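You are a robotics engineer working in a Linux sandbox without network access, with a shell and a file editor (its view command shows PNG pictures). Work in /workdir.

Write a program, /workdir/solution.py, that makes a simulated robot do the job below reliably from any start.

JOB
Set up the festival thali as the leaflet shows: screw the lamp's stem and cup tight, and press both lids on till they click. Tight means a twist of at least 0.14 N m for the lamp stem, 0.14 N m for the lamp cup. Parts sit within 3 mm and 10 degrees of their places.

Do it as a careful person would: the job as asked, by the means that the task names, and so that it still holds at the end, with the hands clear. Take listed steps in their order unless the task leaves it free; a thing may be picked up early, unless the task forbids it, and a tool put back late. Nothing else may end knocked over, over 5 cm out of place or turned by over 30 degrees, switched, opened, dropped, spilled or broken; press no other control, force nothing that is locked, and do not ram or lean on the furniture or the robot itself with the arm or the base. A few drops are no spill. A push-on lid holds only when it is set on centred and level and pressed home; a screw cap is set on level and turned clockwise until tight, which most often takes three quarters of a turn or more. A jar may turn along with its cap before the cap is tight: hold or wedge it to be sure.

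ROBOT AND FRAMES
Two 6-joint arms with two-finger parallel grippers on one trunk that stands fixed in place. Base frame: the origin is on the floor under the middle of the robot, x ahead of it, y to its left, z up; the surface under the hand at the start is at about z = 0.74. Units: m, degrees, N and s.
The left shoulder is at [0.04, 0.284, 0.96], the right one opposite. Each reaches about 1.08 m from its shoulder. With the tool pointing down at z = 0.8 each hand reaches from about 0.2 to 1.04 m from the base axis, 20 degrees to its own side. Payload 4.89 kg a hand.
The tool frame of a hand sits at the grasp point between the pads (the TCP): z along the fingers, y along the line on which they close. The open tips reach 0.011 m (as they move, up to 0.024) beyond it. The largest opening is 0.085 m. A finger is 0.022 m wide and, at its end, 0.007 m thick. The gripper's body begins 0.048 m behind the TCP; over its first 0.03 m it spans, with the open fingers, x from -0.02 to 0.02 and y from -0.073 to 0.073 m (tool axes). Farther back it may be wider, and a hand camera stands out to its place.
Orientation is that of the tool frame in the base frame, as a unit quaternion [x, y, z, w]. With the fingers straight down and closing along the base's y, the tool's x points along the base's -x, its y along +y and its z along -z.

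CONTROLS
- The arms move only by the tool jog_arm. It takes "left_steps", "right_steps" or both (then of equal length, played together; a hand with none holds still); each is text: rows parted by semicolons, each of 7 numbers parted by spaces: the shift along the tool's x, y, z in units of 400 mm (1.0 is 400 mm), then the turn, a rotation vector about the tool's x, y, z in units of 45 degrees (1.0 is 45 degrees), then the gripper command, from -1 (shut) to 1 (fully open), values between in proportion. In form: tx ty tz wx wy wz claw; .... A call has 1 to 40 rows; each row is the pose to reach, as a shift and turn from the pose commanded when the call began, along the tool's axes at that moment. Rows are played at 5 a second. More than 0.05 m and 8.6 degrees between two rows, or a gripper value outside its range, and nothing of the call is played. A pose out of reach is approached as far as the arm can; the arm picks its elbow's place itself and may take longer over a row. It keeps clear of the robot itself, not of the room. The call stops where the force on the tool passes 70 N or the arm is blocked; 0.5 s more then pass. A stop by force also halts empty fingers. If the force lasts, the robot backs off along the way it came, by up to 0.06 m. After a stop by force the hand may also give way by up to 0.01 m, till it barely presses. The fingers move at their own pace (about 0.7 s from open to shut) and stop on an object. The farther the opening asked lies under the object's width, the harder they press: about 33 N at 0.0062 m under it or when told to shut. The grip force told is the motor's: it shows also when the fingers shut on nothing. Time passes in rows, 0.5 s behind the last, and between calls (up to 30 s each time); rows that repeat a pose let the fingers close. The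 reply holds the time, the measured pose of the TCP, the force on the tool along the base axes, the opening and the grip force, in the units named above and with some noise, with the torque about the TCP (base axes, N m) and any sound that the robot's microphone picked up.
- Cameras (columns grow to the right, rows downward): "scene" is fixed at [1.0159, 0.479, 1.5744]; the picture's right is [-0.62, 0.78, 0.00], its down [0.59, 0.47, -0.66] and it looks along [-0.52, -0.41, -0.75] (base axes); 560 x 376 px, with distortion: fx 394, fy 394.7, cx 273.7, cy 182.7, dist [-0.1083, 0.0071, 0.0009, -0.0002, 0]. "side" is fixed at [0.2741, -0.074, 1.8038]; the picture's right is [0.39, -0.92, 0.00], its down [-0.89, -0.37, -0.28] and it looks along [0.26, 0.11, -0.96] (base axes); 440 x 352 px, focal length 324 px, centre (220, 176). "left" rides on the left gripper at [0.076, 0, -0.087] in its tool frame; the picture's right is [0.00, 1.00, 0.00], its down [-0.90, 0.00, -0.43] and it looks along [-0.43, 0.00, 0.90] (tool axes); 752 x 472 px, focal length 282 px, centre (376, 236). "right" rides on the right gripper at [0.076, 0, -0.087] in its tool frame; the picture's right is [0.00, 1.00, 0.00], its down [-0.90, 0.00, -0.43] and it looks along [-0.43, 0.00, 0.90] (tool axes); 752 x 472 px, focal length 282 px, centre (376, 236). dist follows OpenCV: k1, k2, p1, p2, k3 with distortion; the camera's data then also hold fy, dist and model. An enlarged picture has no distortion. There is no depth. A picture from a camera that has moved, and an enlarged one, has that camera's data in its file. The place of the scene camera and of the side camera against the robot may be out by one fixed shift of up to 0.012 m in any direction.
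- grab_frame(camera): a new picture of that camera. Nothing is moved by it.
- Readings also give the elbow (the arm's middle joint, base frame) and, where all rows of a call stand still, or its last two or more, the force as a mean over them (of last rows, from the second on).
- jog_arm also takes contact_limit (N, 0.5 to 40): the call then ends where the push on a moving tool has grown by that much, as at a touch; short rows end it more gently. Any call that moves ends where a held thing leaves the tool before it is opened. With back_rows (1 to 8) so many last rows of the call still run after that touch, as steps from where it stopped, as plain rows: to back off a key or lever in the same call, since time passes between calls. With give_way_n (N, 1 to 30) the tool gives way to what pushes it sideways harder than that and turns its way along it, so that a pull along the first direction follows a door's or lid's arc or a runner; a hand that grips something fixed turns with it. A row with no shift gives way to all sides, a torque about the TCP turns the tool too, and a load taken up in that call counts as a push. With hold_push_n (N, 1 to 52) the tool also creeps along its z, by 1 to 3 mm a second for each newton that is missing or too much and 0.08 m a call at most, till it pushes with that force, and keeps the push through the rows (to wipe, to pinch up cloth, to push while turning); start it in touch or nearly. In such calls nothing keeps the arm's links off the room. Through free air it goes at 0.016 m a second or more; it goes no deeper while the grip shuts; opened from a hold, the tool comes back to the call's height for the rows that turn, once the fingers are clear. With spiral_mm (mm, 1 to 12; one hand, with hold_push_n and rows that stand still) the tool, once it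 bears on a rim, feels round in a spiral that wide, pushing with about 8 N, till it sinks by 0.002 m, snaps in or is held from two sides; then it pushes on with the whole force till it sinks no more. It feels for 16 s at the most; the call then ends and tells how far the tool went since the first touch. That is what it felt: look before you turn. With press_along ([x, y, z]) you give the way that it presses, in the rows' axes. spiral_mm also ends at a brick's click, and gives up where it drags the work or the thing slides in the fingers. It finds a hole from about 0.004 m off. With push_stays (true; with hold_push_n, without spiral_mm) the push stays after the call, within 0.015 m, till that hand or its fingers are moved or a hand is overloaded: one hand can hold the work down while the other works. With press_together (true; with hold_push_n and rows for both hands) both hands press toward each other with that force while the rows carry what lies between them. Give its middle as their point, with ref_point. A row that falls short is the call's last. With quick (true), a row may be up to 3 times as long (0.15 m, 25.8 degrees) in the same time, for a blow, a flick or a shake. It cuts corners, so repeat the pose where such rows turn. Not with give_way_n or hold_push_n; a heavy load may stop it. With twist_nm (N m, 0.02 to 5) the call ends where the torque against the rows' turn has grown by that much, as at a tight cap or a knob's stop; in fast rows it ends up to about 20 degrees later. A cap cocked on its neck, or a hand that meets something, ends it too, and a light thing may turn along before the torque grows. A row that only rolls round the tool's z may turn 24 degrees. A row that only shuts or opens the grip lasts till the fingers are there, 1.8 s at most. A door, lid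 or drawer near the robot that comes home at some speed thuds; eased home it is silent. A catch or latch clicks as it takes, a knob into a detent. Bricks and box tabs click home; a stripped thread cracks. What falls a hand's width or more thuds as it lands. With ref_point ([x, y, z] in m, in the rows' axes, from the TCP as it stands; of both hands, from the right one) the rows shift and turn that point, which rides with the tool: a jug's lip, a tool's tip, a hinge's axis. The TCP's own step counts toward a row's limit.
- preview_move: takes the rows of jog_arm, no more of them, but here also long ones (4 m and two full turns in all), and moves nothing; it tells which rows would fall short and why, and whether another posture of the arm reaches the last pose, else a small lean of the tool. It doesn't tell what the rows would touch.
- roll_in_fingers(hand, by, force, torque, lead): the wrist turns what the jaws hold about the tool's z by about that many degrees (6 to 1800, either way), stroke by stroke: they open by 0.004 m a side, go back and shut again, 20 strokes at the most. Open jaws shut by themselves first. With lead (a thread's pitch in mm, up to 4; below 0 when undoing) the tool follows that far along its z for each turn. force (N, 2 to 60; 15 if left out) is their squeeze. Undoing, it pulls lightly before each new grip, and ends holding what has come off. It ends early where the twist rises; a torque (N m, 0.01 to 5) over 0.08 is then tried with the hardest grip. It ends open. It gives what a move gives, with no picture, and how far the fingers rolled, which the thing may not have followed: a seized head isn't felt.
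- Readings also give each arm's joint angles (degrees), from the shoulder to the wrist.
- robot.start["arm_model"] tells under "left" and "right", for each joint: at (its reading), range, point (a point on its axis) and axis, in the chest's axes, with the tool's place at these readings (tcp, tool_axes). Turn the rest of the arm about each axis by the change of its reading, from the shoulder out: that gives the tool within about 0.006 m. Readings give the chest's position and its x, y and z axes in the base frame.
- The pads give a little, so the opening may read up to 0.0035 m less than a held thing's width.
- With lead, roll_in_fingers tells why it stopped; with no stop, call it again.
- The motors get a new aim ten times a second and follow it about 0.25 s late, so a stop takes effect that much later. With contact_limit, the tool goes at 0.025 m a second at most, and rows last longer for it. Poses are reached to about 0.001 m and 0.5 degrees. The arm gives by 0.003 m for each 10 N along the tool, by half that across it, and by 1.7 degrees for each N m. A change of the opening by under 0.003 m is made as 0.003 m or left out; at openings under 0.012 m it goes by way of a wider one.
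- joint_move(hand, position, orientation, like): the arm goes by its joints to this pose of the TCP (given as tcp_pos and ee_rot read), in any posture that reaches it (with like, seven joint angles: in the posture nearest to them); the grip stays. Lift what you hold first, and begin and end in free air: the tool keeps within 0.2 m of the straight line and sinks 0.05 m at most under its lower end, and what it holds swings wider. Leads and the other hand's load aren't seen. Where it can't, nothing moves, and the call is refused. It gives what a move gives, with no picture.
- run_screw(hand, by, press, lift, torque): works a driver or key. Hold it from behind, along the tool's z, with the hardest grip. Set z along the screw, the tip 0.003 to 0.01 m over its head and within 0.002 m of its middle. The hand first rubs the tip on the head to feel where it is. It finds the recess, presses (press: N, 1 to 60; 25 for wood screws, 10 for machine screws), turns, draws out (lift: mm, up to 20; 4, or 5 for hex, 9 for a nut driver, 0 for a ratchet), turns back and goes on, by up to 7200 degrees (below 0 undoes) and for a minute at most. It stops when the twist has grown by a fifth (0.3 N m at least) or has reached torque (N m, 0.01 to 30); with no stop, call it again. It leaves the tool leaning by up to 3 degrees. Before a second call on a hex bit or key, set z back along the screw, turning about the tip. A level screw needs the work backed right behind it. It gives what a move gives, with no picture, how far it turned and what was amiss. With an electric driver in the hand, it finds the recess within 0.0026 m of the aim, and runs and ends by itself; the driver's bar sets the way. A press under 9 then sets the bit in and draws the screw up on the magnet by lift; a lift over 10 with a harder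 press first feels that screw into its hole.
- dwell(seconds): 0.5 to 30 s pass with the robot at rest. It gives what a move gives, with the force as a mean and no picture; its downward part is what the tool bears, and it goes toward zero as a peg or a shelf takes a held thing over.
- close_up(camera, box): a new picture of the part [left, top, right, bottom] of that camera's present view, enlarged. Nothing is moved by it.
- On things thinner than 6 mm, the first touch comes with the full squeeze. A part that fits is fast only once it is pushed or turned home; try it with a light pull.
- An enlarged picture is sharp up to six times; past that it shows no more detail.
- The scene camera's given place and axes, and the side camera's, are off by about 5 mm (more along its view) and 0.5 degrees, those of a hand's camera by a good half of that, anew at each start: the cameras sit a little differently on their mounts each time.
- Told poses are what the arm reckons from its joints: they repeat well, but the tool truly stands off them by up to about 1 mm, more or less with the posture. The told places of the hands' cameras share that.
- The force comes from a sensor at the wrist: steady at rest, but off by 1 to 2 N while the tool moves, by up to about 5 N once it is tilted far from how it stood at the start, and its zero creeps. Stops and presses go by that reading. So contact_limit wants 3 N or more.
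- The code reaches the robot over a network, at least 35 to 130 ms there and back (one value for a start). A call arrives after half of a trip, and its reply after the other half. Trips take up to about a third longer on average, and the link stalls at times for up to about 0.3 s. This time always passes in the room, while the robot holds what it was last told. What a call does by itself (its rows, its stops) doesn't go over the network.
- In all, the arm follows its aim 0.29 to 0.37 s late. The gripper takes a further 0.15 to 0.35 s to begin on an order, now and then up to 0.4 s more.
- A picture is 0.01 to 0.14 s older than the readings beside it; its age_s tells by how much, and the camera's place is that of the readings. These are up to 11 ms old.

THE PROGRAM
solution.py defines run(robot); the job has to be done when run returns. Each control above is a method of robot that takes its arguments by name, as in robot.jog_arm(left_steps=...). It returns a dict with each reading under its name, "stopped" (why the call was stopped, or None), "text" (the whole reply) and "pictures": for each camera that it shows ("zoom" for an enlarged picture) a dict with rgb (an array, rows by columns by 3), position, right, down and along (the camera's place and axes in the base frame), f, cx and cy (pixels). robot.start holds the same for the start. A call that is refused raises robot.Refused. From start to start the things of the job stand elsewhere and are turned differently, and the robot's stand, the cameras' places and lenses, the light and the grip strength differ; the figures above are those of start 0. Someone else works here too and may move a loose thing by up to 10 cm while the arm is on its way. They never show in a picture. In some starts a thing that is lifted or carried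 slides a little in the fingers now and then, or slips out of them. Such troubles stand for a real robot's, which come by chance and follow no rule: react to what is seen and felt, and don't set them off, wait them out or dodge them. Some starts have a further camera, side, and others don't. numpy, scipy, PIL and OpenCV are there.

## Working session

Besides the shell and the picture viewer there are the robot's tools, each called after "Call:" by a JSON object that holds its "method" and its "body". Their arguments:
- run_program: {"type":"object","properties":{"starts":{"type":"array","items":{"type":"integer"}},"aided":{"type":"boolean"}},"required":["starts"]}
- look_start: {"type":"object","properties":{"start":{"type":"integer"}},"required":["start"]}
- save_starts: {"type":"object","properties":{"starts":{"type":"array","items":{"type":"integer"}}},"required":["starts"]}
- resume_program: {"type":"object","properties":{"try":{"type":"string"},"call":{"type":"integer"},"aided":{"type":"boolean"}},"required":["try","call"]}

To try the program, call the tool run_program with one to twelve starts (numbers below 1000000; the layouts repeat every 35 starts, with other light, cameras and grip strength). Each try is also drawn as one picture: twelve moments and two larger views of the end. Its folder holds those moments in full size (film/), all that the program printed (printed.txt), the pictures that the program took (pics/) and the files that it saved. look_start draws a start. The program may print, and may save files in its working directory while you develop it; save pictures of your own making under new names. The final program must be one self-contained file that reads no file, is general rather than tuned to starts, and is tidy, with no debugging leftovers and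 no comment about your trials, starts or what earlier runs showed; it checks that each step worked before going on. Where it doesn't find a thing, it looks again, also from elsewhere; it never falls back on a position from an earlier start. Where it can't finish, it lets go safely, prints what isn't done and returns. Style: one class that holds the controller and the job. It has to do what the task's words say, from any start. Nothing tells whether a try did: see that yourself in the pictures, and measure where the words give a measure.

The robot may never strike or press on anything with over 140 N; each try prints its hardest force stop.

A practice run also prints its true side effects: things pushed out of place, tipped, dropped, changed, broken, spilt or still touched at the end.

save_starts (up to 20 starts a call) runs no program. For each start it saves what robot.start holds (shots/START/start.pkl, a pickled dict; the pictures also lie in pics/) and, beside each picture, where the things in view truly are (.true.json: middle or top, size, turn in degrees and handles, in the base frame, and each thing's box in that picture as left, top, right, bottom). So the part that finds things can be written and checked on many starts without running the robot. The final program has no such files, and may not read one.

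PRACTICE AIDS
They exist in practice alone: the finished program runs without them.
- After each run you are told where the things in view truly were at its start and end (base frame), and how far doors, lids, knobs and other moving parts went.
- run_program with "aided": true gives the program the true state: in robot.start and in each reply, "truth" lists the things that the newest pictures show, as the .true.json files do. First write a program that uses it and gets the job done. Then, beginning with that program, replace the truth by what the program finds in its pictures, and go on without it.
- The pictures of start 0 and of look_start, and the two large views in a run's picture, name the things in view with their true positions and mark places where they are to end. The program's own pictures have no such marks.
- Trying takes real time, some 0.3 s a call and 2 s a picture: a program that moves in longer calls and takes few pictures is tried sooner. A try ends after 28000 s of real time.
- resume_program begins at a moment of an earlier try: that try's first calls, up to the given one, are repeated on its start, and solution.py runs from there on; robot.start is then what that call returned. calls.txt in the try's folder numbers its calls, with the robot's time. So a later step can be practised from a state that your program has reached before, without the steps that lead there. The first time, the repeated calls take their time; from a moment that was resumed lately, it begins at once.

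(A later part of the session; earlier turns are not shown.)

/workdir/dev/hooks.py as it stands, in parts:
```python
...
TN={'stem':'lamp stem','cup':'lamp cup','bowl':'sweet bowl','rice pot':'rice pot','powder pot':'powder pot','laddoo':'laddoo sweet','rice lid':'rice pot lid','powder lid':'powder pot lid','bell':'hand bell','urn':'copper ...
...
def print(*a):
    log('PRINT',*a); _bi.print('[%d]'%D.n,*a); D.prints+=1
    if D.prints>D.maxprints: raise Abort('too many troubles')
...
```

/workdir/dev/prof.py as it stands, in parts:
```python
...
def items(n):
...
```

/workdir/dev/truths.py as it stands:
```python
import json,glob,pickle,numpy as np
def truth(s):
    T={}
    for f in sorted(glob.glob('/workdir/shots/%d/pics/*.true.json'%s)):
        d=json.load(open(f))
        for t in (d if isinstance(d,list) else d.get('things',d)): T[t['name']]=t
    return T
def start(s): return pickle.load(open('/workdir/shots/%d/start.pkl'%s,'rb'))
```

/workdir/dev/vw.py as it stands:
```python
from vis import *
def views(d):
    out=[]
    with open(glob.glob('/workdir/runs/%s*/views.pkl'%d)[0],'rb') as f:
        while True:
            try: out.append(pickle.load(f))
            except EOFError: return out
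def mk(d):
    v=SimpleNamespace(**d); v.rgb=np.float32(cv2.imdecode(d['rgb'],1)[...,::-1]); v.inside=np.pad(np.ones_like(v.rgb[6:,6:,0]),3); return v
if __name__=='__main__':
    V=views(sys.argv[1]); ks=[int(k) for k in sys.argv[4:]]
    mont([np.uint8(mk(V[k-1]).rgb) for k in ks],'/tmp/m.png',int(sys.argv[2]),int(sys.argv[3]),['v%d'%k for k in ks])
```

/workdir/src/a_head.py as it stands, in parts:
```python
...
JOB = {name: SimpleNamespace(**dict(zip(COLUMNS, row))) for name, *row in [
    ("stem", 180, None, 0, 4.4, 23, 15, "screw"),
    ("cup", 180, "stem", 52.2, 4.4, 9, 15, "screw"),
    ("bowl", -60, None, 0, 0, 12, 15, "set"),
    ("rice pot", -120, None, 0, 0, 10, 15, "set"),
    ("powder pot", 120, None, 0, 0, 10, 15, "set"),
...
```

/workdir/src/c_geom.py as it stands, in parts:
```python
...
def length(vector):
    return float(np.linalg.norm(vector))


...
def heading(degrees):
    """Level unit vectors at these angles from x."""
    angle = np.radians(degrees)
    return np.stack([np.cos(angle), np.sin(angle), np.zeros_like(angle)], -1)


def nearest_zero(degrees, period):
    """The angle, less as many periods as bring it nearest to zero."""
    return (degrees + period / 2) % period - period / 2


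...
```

Call:
{"method": "run_program", "body": {"starts": [36,39,40,41,42,43,46,47,49,50,51,52], "aided": true}}

```text
start 36: the program ran to its end; ended at 1326 s after 682 calls; force stops 0; side effects: none; picture: runs/025_start36/film.png
truly, at the start (base frame, m): tea light middle [0.344, -0.167, 0.748], turned -53.0 degrees; powder pot middle [0.56, -0.386, 0.765], turned -46.0 degrees; rice pot middle [0.704, 0.245, 0.76], turned -150.0 degrees; copper urn middle [0.654, -0.241, 0.778], turned 77.0 degrees; leaf crown middle [0.442, 0.242, 0.771], turned -91.0 degrees; model coconut middle [0.529, -0.489, 0.766], turned 17.0 degrees; hand bell middle [0.494, -0.215, 0.787], turned 46.0 degrees; sweet bowl middle [0.553, 0.376, 0.759], turned 105.0 degrees; laddoo sweet middle [0.683, -0.391, 0.767], turned 159.0 degrees; lamp stem middle [0.53, 0.245, 0.764], turned 13.0 degrees; lamp cup middle [0.391, 0.395, 0.75], turned -114.0 degrees; powder pot lid middle [0.679, 0.315, 0.762], turned 87.0 degrees; rice pot lid middle [0.465, -0.384, 0.762], turned -61.0 degrees; thali plate middle [0.535, -0.03, 0.757], turned -90.0 degrees; green project board middle [0.525, -0.03, 0.744], turned -90.0 degrees; thali leaflet middle [0.852, -0.098, 0.873], turned -86.0 degrees
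truly, at the end (base frame, m): tea light middle [0.449, -0.031, 0.826], turned -30.0 degrees; powder pot middle [0.491, 0.044, 0.77], turned -7.0 degrees; rice pot middle [0.491, -0.105, 0.77], turned 169.0 degrees; copper urn middle [0.621, -0.03, 0.783], turned 78.0 degrees; leaf crown middle [0.618, -0.032, 0.826], turned -162.0 degrees; model coconut middle [0.62, -0.031, 0.841], turned 53.0 degrees; hand bell middle [0.577, 0.044, 0.792], turned 82.0 degrees; sweet bowl middle [0.577, -0.106, 0.765], turned 167.0 degrees; laddoo sweet middle [0.579, -0.105, 0.777], turned 170.0 degrees; lamp stem middle [0.448, -0.031, 0.784], turned 116.0 degrees; lamp cup middle [0.448, -0.031, 0.816], turned 146.0 degrees; powder pot lid middle [0.491, 0.044, 0.793], turned 64.0 degrees; rice pot lid middle [0.491, -0.105, 0.793], turned -40.0 degrees
[682] The thali is set up.

start 39: the program ran to its end; ended at 1557 s after 777 calls; force stops 0; side effects: none; picture: runs/025_start39/film.png
truly, at the start (base frame, m): tea light middle [0.448, -0.059, 0.753], turned 99.0 degrees; powder pot middle [0.559, -0.372, 0.765], turned -61.0 degrees; rice pot middle [0.801, 0.241, 0.761], turned -162.0 degrees; copper urn middle [0.809, -0.373, 0.769], turned -128.0 degrees; leaf crown middle [0.697, 0.346, 0.771], turned 135.0 degrees; model coconut middle [0.618, -0.242, 0.775], turned 146.0 degrees; hand bell middle [0.589, -0.462, 0.778], turned 6.0 degrees; sweet bowl middle [0.454, 0.353, 0.757], turned 149.0 degrees; laddoo sweet middle [0.655, -0.359, 0.767], turned 158.0 degrees; lamp stem middle [0.553, 0.348, 0.764], turned -51.0 degrees; lamp cup middle [0.448, 0.107, 0.752], turned -107.0 degrees; powder pot lid middle [0.58, 0.235, 0.762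], turned 115.0 degrees; rice pot lid middle [0.458, -0.396, 0.76], turned -7.0 degrees; thali plate middle [0.635, -0.03, 0.757], turned -90.0 degrees; green project board middle [0.625, -0.03, 0.744], turned -90.0 degrees
truly, at the end (base frame, m): tea light middle [0.549, -0.03, 0.826], turned 121.0 degrees; powder pot middle [0.591, 0.045, 0.77], turned -36.0 degrees; rice pot middle [0.591, -0.104, 0.77], turned 167.0 degrees; copper urn middle [0.721, -0.029, 0.783], turned -129.0 degrees; leaf crown middle [0.719, -0.027, 0.826], turned 126.0 degrees; model coconut middle [0.72, -0.029, 0.841], turned -178.0 degrees; hand bell middle [0.678, 0.045, 0.792], turned 42.0 degrees; sweet bowl middle [0.678, -0.104, 0.765], turned -177.0 degrees; laddoo sweet middle [0.679, -0.106, 0.777], turned 165.0 degrees; lamp stem middle [0.549, -0.029, 0.784], turned -97.0 degrees; lamp cup middle [0.549, -0.029, 0.816], turned -124.0 degrees; powder pot lid middle [0.591, 0.045, 0.793], turned 93.0 degrees; rice pot lid middle [0.591, -0.104, 0.793], turned 12.0 degrees
[85] stem: it slipped out of the fingers
[300] bowl: it slipped out of the fingers
[691] crown: it has slid in the fingers
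[777] The thali is set up.

start 40: the program ran to its end; ended at 1481 s after 728 calls; force stops 0; side effects: none; picture: runs/025_start40/film.png
truly, at the start (base frame, m): tea light middle [0.647, -0.253, 0.757], turned 69.0 degrees; powder pot middle [0.64, -0.317, 0.765], turned -85.0 degrees; rice pot middle [0.473, 0.288, 0.765], turned -70.0 degrees; copper urn middle [0.595, -0.138, 0.778], turned -117.0 degrees; leaf crown middle [0.682, 0.386, 0.771], turned 39.0 degrees; model coconut middle [0.671, -0.139, 0.775], turned 177.0 degrees; hand bell middle [0.488, -0.413, 0.778], turned 15.0 degrees; sweet bowl middle [0.438, 0.476, 0.759], turned 68.0 degrees; laddoo sweet middle [0.505, -0.28, 0.767], turned -113.0 degrees; lamp stem middle [0.4, 0.328, 0.755], turned 145.0 degrees; lamp cup middle [0.565, 0.315, 0.758], turned -23.0 degrees; powder pot lid middle [0.614, 0.479, 0.76], turned -131.0 degrees; rice pot lid middle [0.409, -0.219, 0.761], turned -144.0 degrees; thali plate middle [0.585, 0.07, 0.757], turned -90.0 degrees; green project board middle [0.575, 0.07, 0.744], turned -90.0 degrees; thali leaflet middle [0.9, 0.004, 0.873], turned -82.0 degrees
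truly, at the end (base frame, m): tea light middle [0.498, 0.07, 0.826], turned 108.0 degrees; powder pot middle [0.541, 0.144, 0.77], turned -71.0 degrees; rice pot middle [0.541, -0.005, 0.77], turned -100.0 degrees; copper urn middle [0.67, 0.07, 0.783], turned -66.0 degrees; leaf crown middle [0.671, 0.072, 0.826], turned 54.0 degrees; model coconut middle [0.669, 0.071, 0.841], turned -148.0 degrees; hand bell middle [0.628, 0.145, 0.792], turned 50.0 degrees; sweet bowl middle [0.628, -0.005, 0.765], turned 141.0 degrees; laddoo sweet middle [0.628, -0.005, 0.777], turned -88.0 degrees; lamp stem middle [0.498, 0.07, 0.784], turned -163.0 degrees; lamp cup middle [0.498, 0.07, 0.816], turned -43.0 degrees; powder pot lid middle [0.541, 0.144, 0.793], turned -53.0 degrees; rice pot lid middle [0.541, -0.005, 0.793], turned -116.0 degrees
[84] stem: there is no clear way
[84] setting down: there is no clear way
[105] stem: there is no clear way
[105] setting down: there is no clear way
[126] stem: there is no clear way
[728] The thali is set up.

start 41: the program ran to its end; ended at 1561 s after 797 calls; force stops 0; side effects: none; picture: runs/025_start41/film.png
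truly, at the start (base frame, m): tea light middle [0.518, -0.159, 0.757], turned 148.0 degrees; powder pot middle [0.645, -0.394, 0.756], turned 94.0 degrees; rice pot middle [0.498, 0.155, 0.761], turned 105.0 degrees; copper urn middle [0.627, -0.147, 0.778], turned 47.0 degrees; leaf crown middle [0.74, 0.355, 0.771], turned 45.0 degrees; model coconut middle [0.779, -0.281, 0.775], turned 169.0 degrees; hand bell middle [0.71, -0.122, 0.787], turned 118.0 degrees; sweet bowl middle [0.649, 0.332, 0.76], turned -7.0 degrees; laddoo sweet middle [0.705, -0.265, 0.767], turned 102.0 degrees; lamp stem middle [0.824, 0.426, 0.764], turned 48.0 degrees; lamp cup middle [0.553, 0.268, 0.758], turned -108.0 degrees; powder pot lid middle [0.525, 0.472, 0.759], turned 101.0 degrees; rice pot lid middle [0.878, -0.178, 0.753], turned 89.0 degrees; thali plate middle [0.685, 0.07, 0.757], turned -90.0 degrees; green project board middle [0.675, 0.07, 0.744], turned -90.0 degrees; thali leaflet middle [0.993, 0.093, 0.873], turned -93.0 degrees
truly, at the end (base frame, m): tea light middle [0.598, 0.069, 0.826], turned 72.0 degrees; powder pot middle [0.641, 0.144, 0.77], turned 130.0 degrees; rice pot middle [0.641, -0.005, 0.77], turned 86.0 degrees; copper urn middle [0.769, 0.069, 0.783], turned 50.0 degrees; leaf crown middle [0.771, 0.072, 0.826], turned 54.0 degrees; model coconut middle [0.769, 0.069, 0.841], turned -155.0 degrees; hand bell middle [0.727, 0.144, 0.792], turned 146.0 degrees; sweet bowl middle [0.727, -0.006, 0.765], turned -31.0 degrees; laddoo sweet middle [0.727, -0.005, 0.777], turned 128.0 degrees; lamp stem middle [0.598, 0.069, 0.784], turned 48.0 degrees; lamp cup middle [0.598, 0.069, 0.816], turned -131.0 degrees; powder pot lid middle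 [0.641, 0.144, 0.793], turned 141.0 degrees; rice pot lid middle [0.641, -0.005, 0.793], turned 110.0 degrees
[626] tea light: there is no room for the hand
[626] setting down: there is no room for the hand
[797] The thali is set up.

start 42: the program ran to its end; ended at 1400 s after 668 calls; force stops 0; side effects: none; picture: runs/025_start42/film.png
truly, at the start (base frame, m): tea light middle [0.649, -0.186, 0.757], turned -24.0 degrees; powder pot middle [0.565, -0.185, 0.765], turned -99.0 degrees; rice pot middle [0.445, 0.344, 0.76], turned 166.0 degrees; copper urn middle [0.77, -0.215, 0.778], turned -45.0 degrees; leaf crown middle [0.602, 0.508, 0.762], turned 20.0 degrees; model coconut middle [0.658, -0.272, 0.775], turned -54.0 degrees; hand bell middle [0.685, -0.344, 0.787], turned 19.0 degrees; sweet bowl middle [0.757, 0.327, 0.76], turned 172.0 degrees; laddoo sweet middle [0.77, -0.433, 0.758], turned 150.0 degrees; lamp stem middle [0.462, 0.434, 0.758], turned 152.0 degrees; lamp cup middle [0.529, 0.289, 0.758], turned -105.0 degrees; powder pot lid middle [0.447, 0.096, 0.758], turned -117.0 degrees; rice pot lid middle [0.453, -0.222, 0.759], turned -165.0 degrees; thali plate middle [0.635, 0.02, 0.757], turned -90.0 degrees; green project board middle [0.625, 0.02, 0.744], turned -90.0 degrees
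truly, at the end (base frame, m): tea light middle [0.544, 0.023, 0.826], turned 2.0 degrees; powder pot middle [0.588, 0.096, 0.77], turned -66.0 degrees; rice pot middle [0.585, -0.053, 0.77], turned 144.0 degrees; copper urn middle [0.716, 0.019, 0.783], turned -50.0 degrees; leaf crown middle [0.719, 0.019, 0.826], turned -19.0 degrees; model coconut middle [0.716, 0.02, 0.841], turned -20.0 degrees; hand bell middle [0.674, 0.094, 0.792], turned 52.0 degrees; sweet bowl middle [0.672, -0.055, 0.765], turned 138.0 degrees; laddoo sweet middle [0.671, -0.055, 0.777], turned 165.0 degrees; lamp stem middle [0.544, 0.023, 0.784], turned -37.0 degrees; lamp cup middle [0.544, 0.023, 0.816], turned -131.0 degrees; powder pot lid middle [0.588, 0.096, 0.793], turned -133.0 degrees; rice pot lid middle [0.585, -0.053, 0.793], turned -140.0 degrees
[668] The thali is set up.

start 43: the program ran to its end; ended at 1397 s after 671 calls; force stops 0; side effects: none; picture: runs/025_start43/film.png
truly, at the start (base frame, m): tea light middle [0.585, -0.347, 0.748], turned -143.0 degrees; powder pot middle [0.476, -0.209, 0.765], turned 169.0 degrees; rice pot middle [0.729, 0.5, 0.765], turned 104.0 degrees; copper urn middle [0.715, -0.085, 0.778], turned -90.0 degrees; leaf crown middle [0.464, 0.358, 0.771], turned -176.0 degrees; model coconut middle [0.74, -0.16, 0.775], turned 5.0 degrees; hand bell middle [0.714, -0.269, 0.787], turned 80.0 degrees; sweet bowl middle [0.498, 0.569, 0.751], turned -121.0 degrees; laddoo sweet middle [0.591, -0.133, 0.767], turned -58.0 degrees; lamp stem middle [0.803, 0.453, 0.758], turned 21.0 degrees; lamp cup middle [0.55, 0.345, 0.758], turned 107.0 degrees; powder pot lid middle [0.496, 0.464, 0.762], turned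 -170.0 degrees; rice pot lid middle [0.604, -0.268, 0.762], turned 6.0 degrees; thali plate middle [0.635, 0.12, 0.757], turned -90.0 degrees; green project board middle [0.625, 0.12, 0.744], turned -90.0 degrees; thali leaflet middle [0.956, 0.11, 0.873], turned -106.0 degrees
truly, at the end (base frame, m): tea light middle [0.549, 0.12, 0.826], turned -104.0 degrees; powder pot middle [0.592, 0.194, 0.77], turned -157.0 degrees; rice pot middle [0.591, 0.045, 0.77], turned 97.0 degrees; copper urn middle [0.72, 0.12, 0.783], turned -44.0 degrees; leaf crown middle [0.717, 0.119, 0.826], turned -162.0 degrees; model coconut middle [0.72, 0.12, 0.841], turned 44.0 degrees; hand bell middle [0.678, 0.194, 0.792], turned 116.0 degrees; sweet bowl middle [0.677, 0.045, 0.765], turned -144.0 degrees; laddoo sweet middle [0.677, 0.046, 0.777], turned -32.0 degrees; lamp stem middle [0.548, 0.12, 0.784], turned 36.0 degrees; lamp cup middle [0.548, 0.12, 0.816], turned 92.0 degrees; powder pot lid middle [0.592, 0.194, 0.793], turned -174.0 degrees; rice pot lid middle [0.591, 0.045, 0.793], turned 42.0 degrees
[671] The thali is set up.

start 46: the program ran to its end; ended at 1360 s after 703 calls; force stops 0; side effects: none; picture: runs/025_start46/film.png
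truly, at the start (base frame, m): tea light middle [0.599, -0.208, 0.757], turned -26.0 degrees; powder pot middle [0.502, -0.325, 0.765], turned 116.0 degrees; rice pot middle [0.698, 0.326, 0.761], turned 41.0 degrees; copper urn middle [0.61, -0.32, 0.778], turned 43.0 degrees; leaf crown middle [0.621, 0.423, 0.771], turned -145.0 degrees; model coconut middle [0.523, -0.244, 0.775], turned -170.0 degrees; hand bell middle [0.736, -0.231, 0.778], turned 148.0 degrees; sweet bowl middle [0.525, 0.27, 0.76], turned -90.0 degrees; laddoo sweet middle [0.349, -0.061, 0.758], turned -170.0 degrees; lamp stem middle [0.4, 0.352, 0.764], turned -103.0 degrees; lamp cup middle [0.67, 0.252, 0.758], turned 164.0 degrees; powder pot lid middle [0.449, 0.457, 0.762], turned 135.0 degrees; rice pot lid middle [0.491, -0.133, 0.762], turned 98.0 degrees; thali plate middle [0.535, 0.07, 0.757], turned -90.0 degrees; green project board middle [0.525, 0.07, 0.744], turned -90.0 degrees; thali leaflet middle [0.839, 0.03, 0.873], turned -87.0 degrees
truly, at the end (base frame, m): tea light middle [0.446, 0.071, 0.826], turned 9.0 degrees; powder pot middle [0.49, 0.145, 0.77], turned 159.0 degrees; rice pot middle [0.489, -0.004, 0.77], turned 6.0 degrees; copper urn middle [0.619, 0.07, 0.783], turned 101.0 degrees; leaf crown middle [0.617, 0.069, 0.826], turned -163.0 degrees; model coconut middle [0.619, 0.069, 0.841], turned -135.0 degrees; hand bell middle [0.575, 0.145, 0.792], turned -171.0 degrees; sweet bowl middle [0.575, -0.004, 0.765], turned -68.0 degrees; laddoo sweet middle [0.575, -0.004, 0.777], turned -135.0 degrees; lamp stem middle [0.446, 0.071, 0.784], turned 179.0 degrees; lamp cup middle [0.446, 0.071, 0.816], turned 130.0 degrees; powder pot lid middle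 [0.49, 0.145, 0.793], turned 113.0 degrees; rice pot lid middle [0.489, -0.004, 0.793], turned 132.0 degrees
[292] bowl: it slipped out of the fingers
[703] The thali is set up.

start 47: the program ran to its end; ended at 1476 s after 750 calls; force stops 0; side effects: none; picture: runs/025_start47/film.png
truly, at the start (base frame, m): tea light middle [0.568, -0.238, 0.757], turned 114.0 degrees; powder pot middle [0.803, -0.218, 0.765], turned -147.0 degrees; rice pot middle [0.664, 0.376, 0.765], turned 176.0 degrees; copper urn middle [0.677, -0.148, 0.778], turned -171.0 degrees; leaf crown middle [0.497, 0.502, 0.763], turned 115.0 degrees; model coconut middle [0.712, -0.356, 0.766], turned -27.0 degrees; hand bell middle [0.495, -0.073, 0.782], turned -37.0 degrees; sweet bowl middle [0.707, 0.515, 0.76], turned 136.0 degrees; laddoo sweet middle [0.754, -0.111, 0.767], turned 64.0 degrees; lamp stem middle [0.593, 0.395, 0.764], turned 141.0 degrees; lamp cup middle [0.578, 0.587, 0.75], turned -83.0 degrees; powder pot lid middle [0.574, 0.308, 0.762], turned -164.0 degrees; rice pot lid middle [0.648, -0.077, 0.762], turned 107.0 degrees; thali plate middle [0.685, 0.12, 0.757], turned -90.0 degrees; green project board middle [0.675, 0.12, 0.744], turned -90.0 degrees
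truly, at the end (base frame, m): tea light middle [0.598, 0.119, 0.826], turned 152.0 degrees; powder pot middle [0.641, 0.195, 0.77], turned -114.0 degrees; rice pot middle [0.64, 0.045, 0.77], turned 146.0 degrees; copper urn middle [0.769, 0.118, 0.783], turned -163.0 degrees; leaf crown middle [0.768, 0.12, 0.826], turned 125.0 degrees; model coconut middle [0.77, 0.117, 0.841], turned -27.0 degrees; hand bell middle [0.728, 0.193, 0.792], turned -40.0 degrees; sweet bowl middle [0.726, 0.045, 0.765], turned 121.0 degrees; laddoo sweet middle [0.727, 0.046, 0.777], turned 96.0 degrees; lamp stem middle [0.598, 0.12, 0.784], turned 32.0 degrees; lamp cup middle [0.598, 0.12, 0.816], turned -93.0 degrees; powder pot lid middle [0.641, 0.195, 0.793], turned -170.0 degrees; rice pot lid middle [0.64, 0.045, 0.793], turned 151.0 degrees
[750] The thali is set up.

start 49: the program ran to its end; ended at 1432 s after 725 calls; force stops 0; side effects: none; picture: runs/025_start49/film.png
truly, at the start (base frame, m): tea light middle [0.558, -0.166, 0.755], turned 43.0 degrees; powder pot middle [0.652, -0.428, 0.756], turned -177.0 degrees; rice pot middle [0.644, 0.414, 0.765], turned -21.0 degrees; copper urn middle [0.619, -0.297, 0.778], turned 39.0 degrees; leaf crown middle [0.851, 0.349, 0.771], turned -90.0 degrees; model coconut middle [0.725, -0.311, 0.775], turned -99.0 degrees; hand bell middle [0.689, -0.154, 0.787], turned 172.0 degrees; sweet bowl middle [0.554, 0.451, 0.757], turned 71.0 degrees; laddoo sweet middle [0.853, -0.113, 0.767], turned -41.0 degrees; lamp stem middle [0.555, 0.382, 0.758], turned 155.0 degrees; lamp cup middle [0.629, 0.336, 0.758], turned 171.0 degrees; powder pot lid middle [0.676, 0.485, 0.758], turned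 129.0 degrees; rice pot lid middle [0.86, -0.288, 0.762], turned 34.0 degrees; thali plate middle [0.735, 0.07, 0.757], turned -90.0 degrees; green project board middle [0.725, 0.07, 0.744], turned -90.0 degrees
truly, at the end (base frame, m): tea light middle [0.648, 0.072, 0.826], turned 67.0 degrees; powder pot middle [0.692, 0.146, 0.77], turned -139.0 degrees; rice pot middle [0.689, -0.003, 0.77], turned -48.0 degrees; copper urn middle [0.82, 0.069, 0.783], turned 25.0 degrees; leaf crown middle [0.82, 0.066, 0.826], turned -92.0 degrees; model coconut middle [0.821, 0.069, 0.841], turned -105.0 degrees; hand bell middle [0.778, 0.145, 0.792], turned 162.0 degrees; sweet bowl middle [0.775, -0.005, 0.765], turned 45.0 degrees; laddoo sweet middle [0.775, -0.005, 0.777], turned -28.0 degrees; lamp stem middle [0.647, 0.072, 0.784], turned -3.0 degrees; lamp cup middle [0.647, 0.072, 0.816], turned 152.0 degrees; powder pot lid middle [0.692, 0.146, 0.793], turned -151.0 degrees; rice pot lid middle [0.689, -0.003, 0.793], turned 54.0 degrees
[725] The thali is set up.

start 50: the program ran to its end; ended at 1403 s after 697 calls; force stops 0; side effects: none; picture: runs/025_start50/film.png
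truly, at the start (base frame, m): tea light middle [0.812, -0.329, 0.757], turned 79.0 degrees; powder pot middle [0.695, -0.234, 0.765], turned -69.0 degrees; rice pot middle [0.786, 0.294, 0.765], turned 2.0 degrees; copper urn middle [0.67, -0.161, 0.778], turned -174.0 degrees; leaf crown middle [0.868, 0.421, 0.771], turned 49.0 degrees; model coconut middle [0.552, -0.043, 0.766], turned 23.0 degrees; hand bell middle [0.61, -0.295, 0.787], turned -135.0 degrees; sweet bowl middle [0.714, 0.475, 0.759], turned 153.0 degrees; laddoo sweet middle [0.726, -0.328, 0.767], turned 52.0 degrees; lamp stem middle [0.869, 0.336, 0.764], turned 17.0 degrees; lamp cup middle [0.577, 0.301, 0.758], turned 140.0 degrees; powder pot lid middle [0.568, 0.441, 0.762], turned -23.0 degrees; rice pot lid middle [0.566, -0.216, 0.762], turned -178.0 degrees; thali plate middle [0.735, 0.07, 0.757], turned -90.0 degrees; green project board middle [0.725, 0.07, 0.744], turned -90.0 degrees
truly, at the end (base frame, m): tea light middle [0.649, 0.072, 0.826], turned 106.0 degrees; powder pot middle [0.692, 0.146, 0.77], turned -2.0 degrees; rice pot middle [0.691, -0.003, 0.77], turned -9.0 degrees; copper urn middle [0.82, 0.07, 0.783], turned 167.0 degrees; leaf crown middle [0.822, 0.072, 0.826], turned 53.0 degrees; model coconut middle [0.82, 0.07, 0.841], turned 26.0 degrees; hand bell middle [0.778, 0.145, 0.792], turned -145.0 degrees; sweet bowl middle [0.776, -0.004, 0.765], turned -133.0 degrees; laddoo sweet middle [0.775, -0.003, 0.777], turned 70.0 degrees; lamp stem middle [0.648, 0.072, 0.784], turned 134.0 degrees; lamp cup middle [0.648, 0.072, 0.816], turned 129.0 degrees; powder pot lid middle [0.692, 0.146, 0.793], turned -43.0 degrees; rice pot lid middle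 [0.691, -0.003, 0.793], turned -148.0 degrees
[697] The thali is set up.

start 51: the program ran to its end; ended at 1388 s after 689 calls; force stops 0; side effects: none; picture: runs/025_start51/film.png
truly, at the start (base frame, m): tea light middle [0.549, -0.422, 0.757], turned -69.0 degrees; powder pot middle [0.645, -0.39, 0.765], turned -81.0 degrees; rice pot middle [0.443, -0.005, 0.76], turned -119.0 degrees; copper urn middle [0.606, -0.271, 0.778], turned 154.0 degrees; leaf crown middle [0.72, 0.34, 0.771], turned -19.0 degrees; model coconut middle [0.778, -0.393, 0.775], turned 21.0 degrees; hand bell middle [0.736, -0.288, 0.787], turned -161.0 degrees; sweet bowl middle [0.53, 0.171, 0.76], turned 142.0 degrees; laddoo sweet middle [0.716, -0.381, 0.767], turned -176.0 degrees; lamp stem middle [0.471, 0.316, 0.764], turned -136.0 degrees; lamp cup middle [0.744, 0.238, 0.758], turned 29.0 degrees; powder pot lid middle [0.671, 0.158, 0.762], turned 148.0 degrees; rice pot lid middle [0.649, -0.508, 0.753], turned 32.0 degrees; thali plate middle [0.635, -0.03, 0.757], turned -90.0 degrees; green project board middle [0.625, -0.03, 0.744], turned -90.0 degrees; thali leaflet middle [0.965, -0.035, 0.873], turned -103.0 degrees
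truly, at the end (base frame, m): tea light middle [0.547, -0.029, 0.826], turned -48.0 degrees; powder pot middle [0.59, 0.045, 0.77], turned -45.0 degrees; rice pot middle [0.59, -0.104, 0.77], turned -169.0 degrees; copper urn middle [0.72, -0.031, 0.783], turned 152.0 degrees; leaf crown middle [0.722, -0.031, 0.826], turned -20.0 degrees; model coconut middle [0.72, -0.03, 0.841], turned 60.0 degrees; hand bell middle [0.677, 0.045, 0.792], turned -127.0 degrees; sweet bowl middle [0.675, -0.105, 0.765], turned 107.0 degrees; laddoo sweet middle [0.676, -0.106, 0.777], turned -163.0 degrees; lamp stem middle [0.547, -0.029, 0.784], turned -28.0 degrees; lamp cup middle [0.547, -0.029, 0.816], turned -18.0 degrees; powder pot lid middle [0.59, 0.045, 0.793], turned 123.0 degrees; rice pot lid middle [0.59, -0.104, 0.793], turned 49.0 degrees
[199] cup: it slipped out of the fingers
[689] The thali is set up.

start 52: the program ran to its end; ended at 1486 s after 743 calls; force stops 0; side effects: none; picture: runs/025_start52/film.png
truly, at the start (base frame, m): tea light middle [0.524, -0.294, 0.757], turned -76.0 degrees; powder pot middle [0.572, -0.388, 0.756], turned -65.0 degrees; rice pot middle [0.849, 0.363, 0.761], turned -89.0 degrees; copper urn middle [0.659, -0.141, 0.778], turned 120.0 degrees; leaf crown middle [0.782, 0.271, 0.771], turned -17.0 degrees; model coconut middle [0.706, -0.313, 0.775], turned -13.0 degrees; hand bell middle [0.79, -0.32, 0.787], turned 45.0 degrees; sweet bowl middle [0.66, 0.312, 0.76], turned -108.0 degrees; laddoo sweet middle [0.627, -0.285, 0.767], turned 163.0 degrees; lamp stem middle [0.582, 0.315, 0.764], turned -139.0 degrees; lamp cup middle [0.609, 0.529, 0.75], turned 10.0 degrees; powder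 pot lid middle [0.52, 0.483, 0.758], turned 52.0 degrees; rice pot lid middle [0.784, -0.149, 0.762], turned -42.0 degrees; thali plate middle [0.685, 0.07, 0.757], turned -90.0 degrees; green project board middle [0.675, 0.07, 0.744], turned -90.0 degrees; thali leaflet middle [0.994, 0.127, 0.873], turned -91.0 degrees
truly, at the end (base frame, m): tea light middle [0.598, 0.07, 0.826], turned -43.0 degrees; powder pot middle [0.641, 0.145, 0.77], turned -34.0 degrees; rice pot middle [0.64, -0.004, 0.77], turned -105.0 degrees; copper urn middle [0.771, 0.07, 0.783], turned 128.0 degrees; leaf crown middle [0.773, 0.07, 0.826], turned -17.0 degrees; model coconut middle [0.77, 0.071, 0.841], turned 29.0 degrees; hand bell middle [0.728, 0.145, 0.792], turned 74.0 degrees; sweet bowl middle [0.727, -0.004, 0.765], turned -138.0 degrees; laddoo sweet middle [0.728, -0.005, 0.777], turned -128.0 degrees; lamp stem middle [0.598, 0.07, 0.784], turned 64.0 degrees; lamp cup middle [0.598, 0.07, 0.816], turned -10.0 degrees; powder pot lid middle [0.641, 0.145, 0.793], turned 108.0 degrees; rice pot lid middle [0.64, -0.004, 0.793], turned -23.0 degrees
[419] laddoo: it slipped out of the fingers
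[445] laddoo: it slipped out of the fingers
[743] The thali is set up.
```

```bash
cd /workdir && dev/lg 025_start40 60 150 | cut -c1-150
```

```text
60 rec coconut v36 e0.85 p1.74 ev1.41 sure 4 [ 670.3 -139. 776.3] tilt 0 err [-0.7 -0. 1.3] tt 0
61 rec laddoo v37 e0.53 p0.52 ev0.43 sure 4 [ 645.7 -253.5 767.9] tilt 0 err [140.7 26.5 0.9] tt 0
61 rec tea light v37 e0.75 p1.08 ev1.17 sure 4 [ 646.6 -253. 757.9] tilt 0 err [-0.4 -0. 0.9] tt 0
62 rec bowl v38 e0.47 p1.73 ev0.81 sure 6 [ 353. -448.3 770.2] tilt 103 err [ -85. -924.3 11.2] tt 27
62 rec tea light v38 e0.70 p1.76 ev0.77 sure 6 [ 359.9 -447.2 761. ] tilt 102 err [-287.1 -194.2 4. ] tt 0
64 rec tea light v40 e0.36 p1.81 ev0.21 sure 6 [ 371.3 -593.2 760.7] tilt 98 err [-275.7 -340.2 3.7] tt 0
68 install right stem
71 inspect left stem
75 rec stem v47 e0.64 p1.63 ev1.17 sure 6 [400.1 328. 754.8] tilt 98 err [ 0.1 -0. -0.2] tt 98
75 grip None
75 grip lean 50 slope -0.26 w 27.7 open 46 twist -25 phi 50 rest 0
78 fol stem v48 e0.78 p1.61 ev1.51 sure 3 [401. 327.6 754. ] tilt 98 err [ 1. -0.4 -1. ] tt 98
79 jog {cl: 5} [395.8 333. 772. ] F [-2.5, 1.6, 1.9] w 0.0464 0.0 | | 
84 fol stem v49 e0.78 p1.61 ev1.39 sure 6 [400. 326. 754.2] tilt 97 err [-0. -1. -0.8] tt 97
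84 held [13.5 -0.3 35.8] lean 48.8 bias -0.8
84 set_aside left
84 PRINT stem: there is no clear way
84 set_aside left
84 PRINT setting down: there is no clear way
84 put_down_here left
85 jog {cl: 4} [395.4 332.6 771.5] F [-3.0, 1.8, 5.5] w 0.0281 21.9 | | 
88 install left stem
90 inspect left stem
94 rec stem v52 e0.64 p1.57 ev1.16 sure 6 [399.5 326.7 754.4] tilt 98 err [-0.5 -0.3 -0.6] tt 98
94 grip None
94 grip lean 50 slope -0.26 w 27.7 open 37 twist -25 phi 50 rest 0
99 fol stem v53 e0.79 p1.54 ev1.50 sure 3 [400. 325.8 754. ] tilt 98 err [-0. -1.2 -1. ] tt 98
100 jog {cl: 5} [394.3 330.9 771.6] F [-2.5, 1.8, 1.5] w 0.0372 0.0 | | 
105 fol stem v54 e0.78 p1.56 ev1.38 sure 6 [398.8 324.7 753.9] tilt 98 err [ 0.8 -0.3 -1.1] tt 98
105 held [13. 0. 35.9] lean 49.3 bias -0.6
105 set_aside left
105 PRINT stem: there is no clear way
105 set_aside left
105 PRINT setting down: there is no clear way
105 put_down_here left
106 jog {cl: 4} [394.5 331.1 771.8] F [-2.5, 1.6, 1.5] w 0.0281 21.4 | TOUCH
109 install left stem
111 inspect left stem
115 rec stem v57 e0.64 p1.62 ev1.18 sure 6 [398.3 325.1 754.6] tilt 99 err [ 0.3 -0.9 -0.4] tt 98
115 grip None
115 grip lean 51 slope -0.26 w 27.7 open 46 twist -25 phi 50 rest 0
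120 fol stem v58 e0.78 p1.55 ev1.43 sure 6 [398.9 324.2 754.1] tilt 99 err [ 0.9 -1.8 -0.9] tt 98
121 jog {cl: 5} [393.8 329.2 772.4] F [-2.5, 1.7, 1.2] w 0.0464 0.2 | | 
126 fol stem v59 e0.77 p1.63 ev1.39 sure 6 [398.2 323. 753.9] tilt 98 err [ 0.2 -1. -1.1] tt 98
126 held [13.3 -0.1 36. ] lean 49.5 bias -0.9
126 set_aside left
126 PRINT stem: there is no clear way
126 set_aside left
127 jog {cl: 12.808210544651644} [421.5 348.9 805.1] F [-2.3, 1.6, -0.2] w 0.0281 21.7 | | 
128 jog {cl: 12.808210544651644} [466.9 380.7 809.4] F [-2.1, 1.6, 0.2] w 0.0281 21.7 | | 
129 jog {cl: 12.808210544651644} [512.1 414. 811.8] F [-1.0, 1.1, 0.9] w 0.0281 21.8 | | 
130 jog {cl: 12.808210544651644} [517.1 406.4 806.2] F [0.5, 1.4, 0.8] w 0.0281 22.0 | | 
131 jog {cl: 12.808210544651644} [498.6 379.8 798.4] F [0.6, 1.1, 0.9] w 0.0281 22.3 | | 
132 fol stem v60 e0.67 p1.62 ev1.14 sure 6 [516.5 390.2 795. ] tilt 3 err [ 1.5 1.2 -1. ] tt 2
132 held [11.5 -0.1 37.9] lean 46.4 bias -0.9
133 put_down_here left
134 jog {cl: 4} [500.4 380.9 792.8] F [-0.2, 1.0, 1.1] w 0.0281 21.3 | | 
135 jog {cl: 4} [500. 380.4 782.8] F [0.4, 1.2, 2.7] w 0.0281 22.0 | TOUCH
138 install left stem
140 inspect left stem
144 rec stem v63 e0.67 p1.58 ev1.40 sure 4 [515.4 389. 779. ] tilt 0 err [-0.6 -0. 0. ] tt 0
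144 grip lean 0 slope 0.00 w 27.7 open 46 twist 13 phi 0 rest None
149 fol stem v64 e0.78 p1.80 ev1.64 sure 3 [515.7 389. 777.9] tilt 0 err [-0.3 0. -1.1] tt 0
150 jog {cl: 5} [515.5 388.6 796.3] F [0.2, 0.1, 0.3] w 0.0464 0.1 | | 
```

```bash
cd /workdir && dev/lg 025_start41 600 665 | cut -c1-150; cat dev/st.py dev/ag.py
```

```text
600 jog {cl: 13.703033259405816} [ 569.6 -145.9 804.1] F [0.2, -1.0, -0.4] w 0.0369 8.2 | | 
601 jog {cl: 13.703033259405816} [ 567.2 -147.3 802.8] F [1.3, 0.3, -1.1] w 0.0369 8.7 | | 
602 jog {cl: 13.703033259405816} [ 565.5 -150. 793.7] F [2.8, 1.0, -2.4] w 0.0369 8.2 | | 
603 jog {cl: 13.703033259405816} [ 566. -151.1 791.7] F [2.8, 1.3, -2.1] w 0.0369 8.2 | | 
604 fol tea light v150 e0.81 p0.85 ev0.78 sure 6 [ 578.5 -150.9 772.3] tilt 1 err [0.5 0.1 0.3] tt 1
604 held [ 7.4 0.2 29.7] lean 39.0 bias 0.8
605 put_down_here right
606 jog {cl: 4} [ 566.5 -150.8 785.8] F [3.3, 1.3, -1.3] w 0.0369 7.9 | | 
607 jog {cl: 4} [ 566.5 -150.9 776.5] F [3.0, 1.2, -0.9] w 0.0372 8.3 | TOUCH
610 inspect right tea light
614 rec tea light v152 e0.74 p1.45 ev0.78 sure 6 [ 577.3 -150.8 758.2] tilt 178 err [0.3 0.2 1.2] tt 0
614 grip None
614 grip lean 58 slope 0.01 w 37.8 open 56 twist -10 phi 120 rest 90
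619 fol tea light v153 e0.84 p1.54 ev1.24 sure 6 [ 578.1 -151. 757. ] tilt 179 err [ 1.1 -0. -0. ] tt 0
620 jog {cl: 5} [ 585.3 -145.4 773.8] F [-0.8, -2.3, 0.6] w 0.0564 0.0 | | 
626 fol tea light v154 e0.86 p0.90 ev0.96 sure 6 [ 577.6 -150.4 757.1] tilt 179 err [ 0.6 -0.4 0.1] tt 0
626 held [-2.6 -0.3 10.7] lean 122.8 bias -0.9
626 set_aside right
626 PRINT tea light: there is no room for the hand
626 set_aside right
626 PRINT setting down: there is no room for the hand
626 put_down_here right
627 jog {cl: 4} [ 583.8 -145.2 773.6] F [-1.0, -2.8, 1.5] w 0.0375 7.7 | TOUCH
630 install right tea light
632 inspect right tea light
636 rec tea light v157 e0.75 p1.45 ev0.79 sure 6 [ 576.8 -150.4 758.2] tilt 178 err [-0.2 -0.4 1.2] tt 0
636 grip None
636 grip lean 60 slope 0.03 w 37.8 open 56 twist 12 phi 120 rest 90
642 fol tea light v158 e0.85 p1.54 ev1.26 sure 6 [ 577.4 -150.6 757.6] tilt 179 err [ 0.4 -0.6 0.6] tt 0
643 jog {cl: 5} [ 586.3 -154.6 773.5] F [-0.8, -1.6, -1.1] w 0.0564 0.0 | | 
649 fol tea light v159 e0.82 p1.75 ev1.19 sure 6 [ 577.4 -150.4 757.2] tilt 179 err [ 0.4 -0.4 0.2] tt 0
649 held [-2.4 0.3 11.2] lean 121.9 bias -0.7
649 set_aside right
650 jog {cl: 13.913698369417958} [ 577.1 -153.7 797.2] F [-0.9, -1.1, -1.6] w 0.0372 7.7 | | 
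651 jog {cl: 13.913698369417958} [ 563.2 -152.7 800.7] F [-0.1, 0.2, -1.5] w 0.0372 8.1 | | 
652 jog {cl: 13.913698369417958} [ 547.9 -150.8 798.1] F [1.4, 0.7, -1.4] w 0.0372 7.9 | | 
653 jog {cl: 13.913698369417958} [ 540.7 -150.7 792.1] F [1.9, 1.2, -0.9] w 0.0372 7.3 | | 
654 fol tea light v160 e0.80 p1.14 ev0.97 sure 6 [ 559.2 -150.1 782.9] tilt 88 err [ 1.2 -0.1 -0.1] tt 91
654 held [-3.6 0.3 13.1] lean 120.2 bias -0.7
655 put_down_here right
656 jog {cl: 4} [ 540.7 -150.7 785.9] F [1.9, 1.1, -1.4] w 0.0372 7.5 | | 
657 jog {cl: 4} [ 540.7 -150.8 777.1] F [2.4, 1.2, -0.7] w 0.0372 8.1 | TOUCH
660 inspect right tea light
664 rec tea light v162 e0.73 p1.45 ev0.82 sure 6 [ 557.3 -151.5 768.6] tilt 89 err [-0.7 -0.5 0.6] tt 90
664 grip None
664 grip lean 49 slope 0.00 w 37.8 open 56 twist 7 phi 40 rest 0
from vw import *
def states(d):
    out=[]
    with open(glob.glob('/workdir/runs/%s*/states.pkl'%d)[0],'rb') as f:
        while True:
            try: out.append(pickle.load(f))
            except EOFError: return out
if __name__=='__main__':
    np.set_printoptions(precision=1,suppress=True)
    V=views(sys.argv[1]); v=V[int(sys.argv[2])-1]
    for n,p in v['loose'].items():
        m=apply(p,shape_of(n).middle); t=v['truth'].get(TN[n])
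        print(n,m*1e3,round(tilt_of(p)),None if t is None else ((m-t['centre'])*1e3,t['tilt']))
from st import *
from truths import *
import time
np.set_printoptions(precision=3,suppress=True)
class R: Refused=ValueError
def allgrips(X,name,grips,margin,spare,first=True):
    shape,pose=shape_of(name),X.loose[name]
    if not shape.leaves: pose = pose_of(pose[:3, 3], turn(UP, bearing(pose[:3, 2])) @ turn((0, 1, 0), tilt_of(pose)))
    turns=pose@spins(shape); tight=X.relief(margin,name); out=[]; n=0
    for g in sorted(grips,key=lambda g:g.cost):
        tools=turns@g.tool; leans=np.degrees(np.arccos(np.clip(-tools[:,2,2],-1,1)))
        for k in np.flatnonzero(leans<MOST_LEAN):
            n+=1; hand=hand_points(g.width,g.width+spare)
            if all(overlap(X.arm,tight,shifted(tools[k],-b*tools[k][:3,2]),hand)<0 for b in (0,.02,.045,.07)):
                out.append((round(g.cost,1),round(leans[k]),round(g.width*1e3),n))
                if first: return out
    return out
if __name__=='__main__':
  for run,name in (('019_start48','coconut'),('019_start66','urn')):
    S=states(run); n,s=S[-1]; r=R(); r.start=start(13); X=Thali(r); vars(X).update(s)
    print(name,len(shifting_grips(name)))
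    for X.hand in SIDES:
        for m,sp in((.003,.009),(.001,.005)):
            t0=time.time(); o=allgrips(X,name,shifting_grips(name),m,sp,False); print(X.hand,m,sp,len(o),o[:4],'%.1f'%(time.time()-t0))
```

```bash
cd /workdir && dev/lg 025_start41 555 600 | grep -v "jog" | cut -c1-150; dev/lg 025_start41 660 700 | grep -v "jog" | cut -c1-150; cd dev; cat crop.py; python3 crop.py 4 "025_start41:151:tea light" "025_start41:152:tea light" "025_start41:153:tea light" "025_start41:161:tea light" "025_start41:162:tea light" "025_start41:146:tea light" "025_start41:147:tea light" "025_start41:160:tea light"
```

```text
556 inspect right tea light
560 rec tea light v142 e0.80 p1.46 ev0.89 sure 6 [ 518. -158.9 758.1] tilt 179 err [0. 0.1 1.1] tt 0
560 grip None
560 grip lean 40 slope 0.02 w 37.8 open 56 twist 42 phi 140 rest 90
565 fol tea light v143 e0.86 p0.81 ev0.91 sure 6 [ 518.1 -159.1 757.7] tilt 179 err [ 0.1 -0.1 0.7] tt 0
572 fol tea light v144 e0.85 p0.92 ev0.79 sure 6 [ 519.3 -159.1 757.3] tilt 179 err [ 1.3 -0.1 0.3] tt 0
572 held [-1.1 0.3 14.7] lean 141.1 bias -1.4
572 set_aside right
578 fol tea light v145 e0.80 p0.80 ev0.74 sure 3 [ 555.2 -151.3 780.5] tilt 90 err [ 0.2 -0.3 -3.5] tt 91
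578 held [-1.8 0.1 16.2] lean 141.1 bias -1.4
579 put_down_here right
584 inspect right tea light
588 rec tea light v147 e0.56 p0.65 ev0.33 sure 6 [ 556. -150.7 767.9] tilt 91 err [-0. 0.3 -0.1] tt 90
588 grip None
588 grip lean 51 slope 0.00 w 37.8 open 56 twist -7 phi 40 rest 0
591 fol tea light v148 e0.81 p1.48 ev1.09 sure 3 [ 556.7 -150.5 767.4] tilt 91 err [ 0.7 0.5 -0.6] tt 90
598 fol tea light v149 e0.80 p1.52 ev0.96 sure 3 [ 556.6 -150.1 768.4] tilt 91 err [ 0.6 -0.1 0.4] tt 90
598 held [ 9.2 0.1 27.3] lean 40.0 bias 0.8
598 set_aside right
660 inspect right tea light
664 rec tea light v162 e0.73 p1.45 ev0.82 sure 6 [ 557.3 -151.5 768.6] tilt 89 err [-0.7 -0.5 0.6] tt 90
664 grip None
664 grip lean 49 slope 0.00 w 37.8 open 56 twist 7 phi 40 rest 0
669 fol tea light v163 e0.63 p0.16 ev0.37 sure 6 [ 557.3 -151.6 766.7] tilt 89 err [-0.7 -0.6 -1.3] tt 90
676 fol tea light v164 e0.74 p0.61 ev0.67 sure 3 [ 557.8 -151. 767.1] tilt 89 err [-0.2 0. -0.9] tt 90
676 held [13. 0.1 24.2] lean 40.2 bias -1.2
676 set_aside right
682 fol tea light v165 e0.69 p1.12 ev0.70 sure 3 [ 576.1 -149.2 772.4] tilt 0 err [-0.9 -0.2 0.4] tt 179
682 held [13. 0.4 23.3] lean 40.2 bias -1.2
683 put_down_here right
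688 inspect right tea light
692 rec tea light v167 e0.74 p0.84 ev1.01 sure 4 [ 576.3 -149.6 756.3] tilt 0 err [-0.7 -0.6 -0.7] tt 180
692 grip lean 0 slope 0.00 w 37.8 open 56 twist 59 phi 0 rest None
695 fol tea light v168 e0.80 p1.26 ev1.12 sure 6 [ 576.9 -149.9 755.7] tilt 1 err [-0.1 -0.9 -1.3] tt 180
from vw import *
# crop.py RUN:view:part ... -> crops round the part's true place
ims=[];lab=[];cache={}
for a in sys.argv[2:]:
    r,k,n=a.split(':'); V=cache.setdefault(r,None) or views(r); cache[r]=V
    d=V[int(k)-1]; v=mk(d); t=d['truth'][TN[n]]
    f=focus(v,np.array(t['centre']),.06,.0004); ims.append(np.uint8(np.clip(f.rgb,0,255))); lab.append(a)
mont(ims,'/tmp/m.png',int(sys.argv[1]),None,lab)
```

View /tmp/m.png

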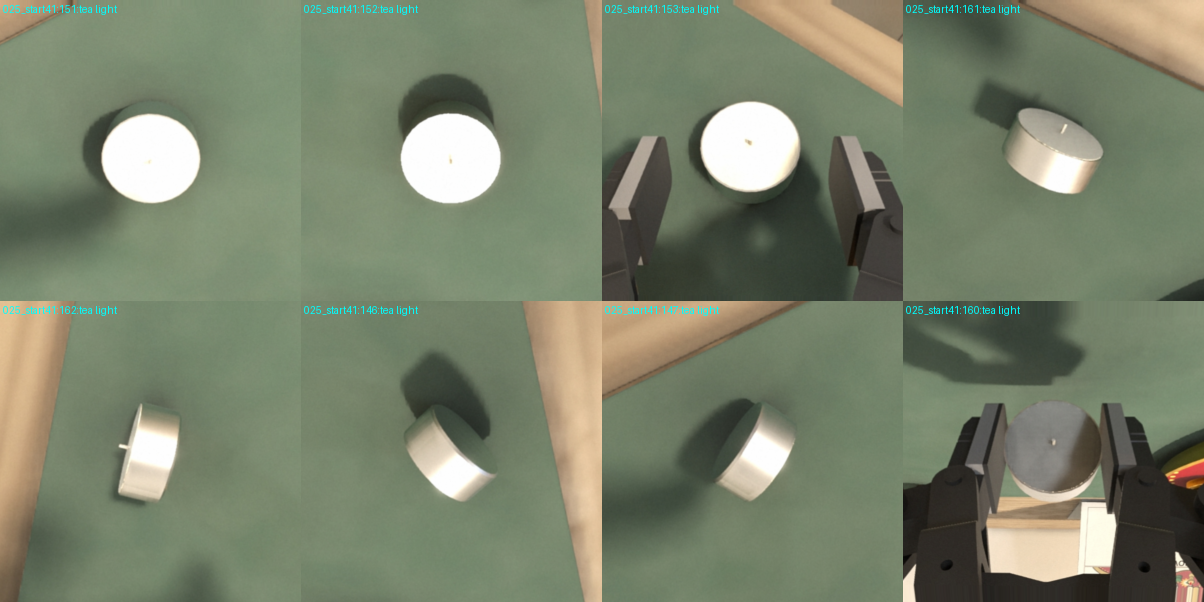

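```bash
cd /workdir && cat > dev/chk.py <<'EOF'
"""true end state of aided runs, from the last views' truth"""
import sys,glob,os
sys.path.insert(0,'/workdir/dev')
from vw import *
PL={n:JOB[n] for n in JOB}
for d in sorted(sum([glob.glob('/workdir/runs/%s*'%a) for a in sys.argv[1:]],[])):
    V=views(os.path.basename(d)); T=V[-1]['truth']
    if not T: print(d,'no truth'); continue
    P=T['thali plate']; yaw=P['yaw']+90; c=np.array(P['centre']); bad=[]; worst=0
    for n,j in JOB.items():
        t=T[TN[n]]; home=c+0.086*heading(j.place+yaw); e=length((np.array(t['centre'])-home)[:2])*1e3
        if n!='crown': worst=max(worst,e)
        if t['tilt']>3 or e>(4.5 if n=='crown' else 2.4): bad.append((n,round(e,1),t['tilt']))
    print(os.path.basename(d),'plate yaw %.0f worst %.1f crown yaw %.0f'%(yaw,worst,nearest_zero(T['leaf crown']['yaw']-yaw+90,72)),bad)
EOF
cd dev && python3 chk.py 020 025; grep -h "tea light" ../runs/02[05]*/log.txt | grep " rec \| fol " | grep -v UNSURE | awk '{for(i=1;i<=NF;i++) if($i=="tilt"){t[++n]=$(i+1)}; d=t[1]-t[2]; if(d<0)d=-d; if(d>100)print; n=0}' | cut -c1-150 | wc -l; for r in ../runs/02[05]*; do grep "tea light" $r/log.txt | grep " rec \| fol " | grep -v UNSURE | grep "err \[ *-\?[0-9]\.[0-9]* *-\?[0-9]\.[0-9]* " | awk -v r=$r '{for(i=1;i<=NF;i++) if($i=="tilt"){t[++n]=$(i+1)}; d=t[1]-t[2]; if(d<0)d=-d; if(d>100)c++; n=0} END{if(c)print r,c}'; done
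```

```text
020_start37 plate yaw -1 worst 1.3 crown yaw 1 []
020_start45 plate yaw 0 worst 1.8 crown yaw 0 []
020_start47 plate yaw 0 worst 381.4 crown yaw 0 [('coconut', 381.4, 0)]
020_start48 plate yaw 0 worst 1.1 crown yaw 0 []
020_start62 plate yaw 0 worst 1.1 crown yaw 1 []
020_start63 plate yaw 0 worst 1.4 crown yaw -1 []
020_start66 plate yaw -1 worst 1.8 crown yaw 1 []
020_start67 plate yaw 0 worst 1.5 crown yaw 0 []
020_start69 plate yaw 0 worst 1.4 crown yaw -1 []
020_start73 plate yaw 0 worst 1.1 crown yaw 0 [('tea light', 0.0, 180)]
025_start36 plate yaw 0 worst 2.1 crown yaw 0 []
025_start39 plate yaw 0 worst 2.7 crown yaw 0 [('laddoo', 2.7, 0)]
025_start40 plate yaw 0 worst 1.4 crown yaw 0 []
025_start41 plate yaw 0 worst 1.0 crown yaw 0 [('tea light', 0.0, 180)]
025_start42 plate yaw -1 worst 1.0 crown yaw 0 []
025_start43 plate yaw 0 worst 1.1 crown yaw 0 []
025_start46 plate yaw 0 worst 1.4 crown yaw -1 []
025_start47 plate yaw 0 worst 2.0 crown yaw -1 []
025_start49 plate yaw -1 worst 2.1 crown yaw -1 []
025_start50 plate yaw -1 worst 1.4 crown yaw 0 []
025_start51 plate yaw 0 worst 1.5 crown yaw -2 []
025_start52 plate yaw 0 worst 1.1 crown yaw 1 []
79
../runs/020_start73 12
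../runs/025_start41 20
```

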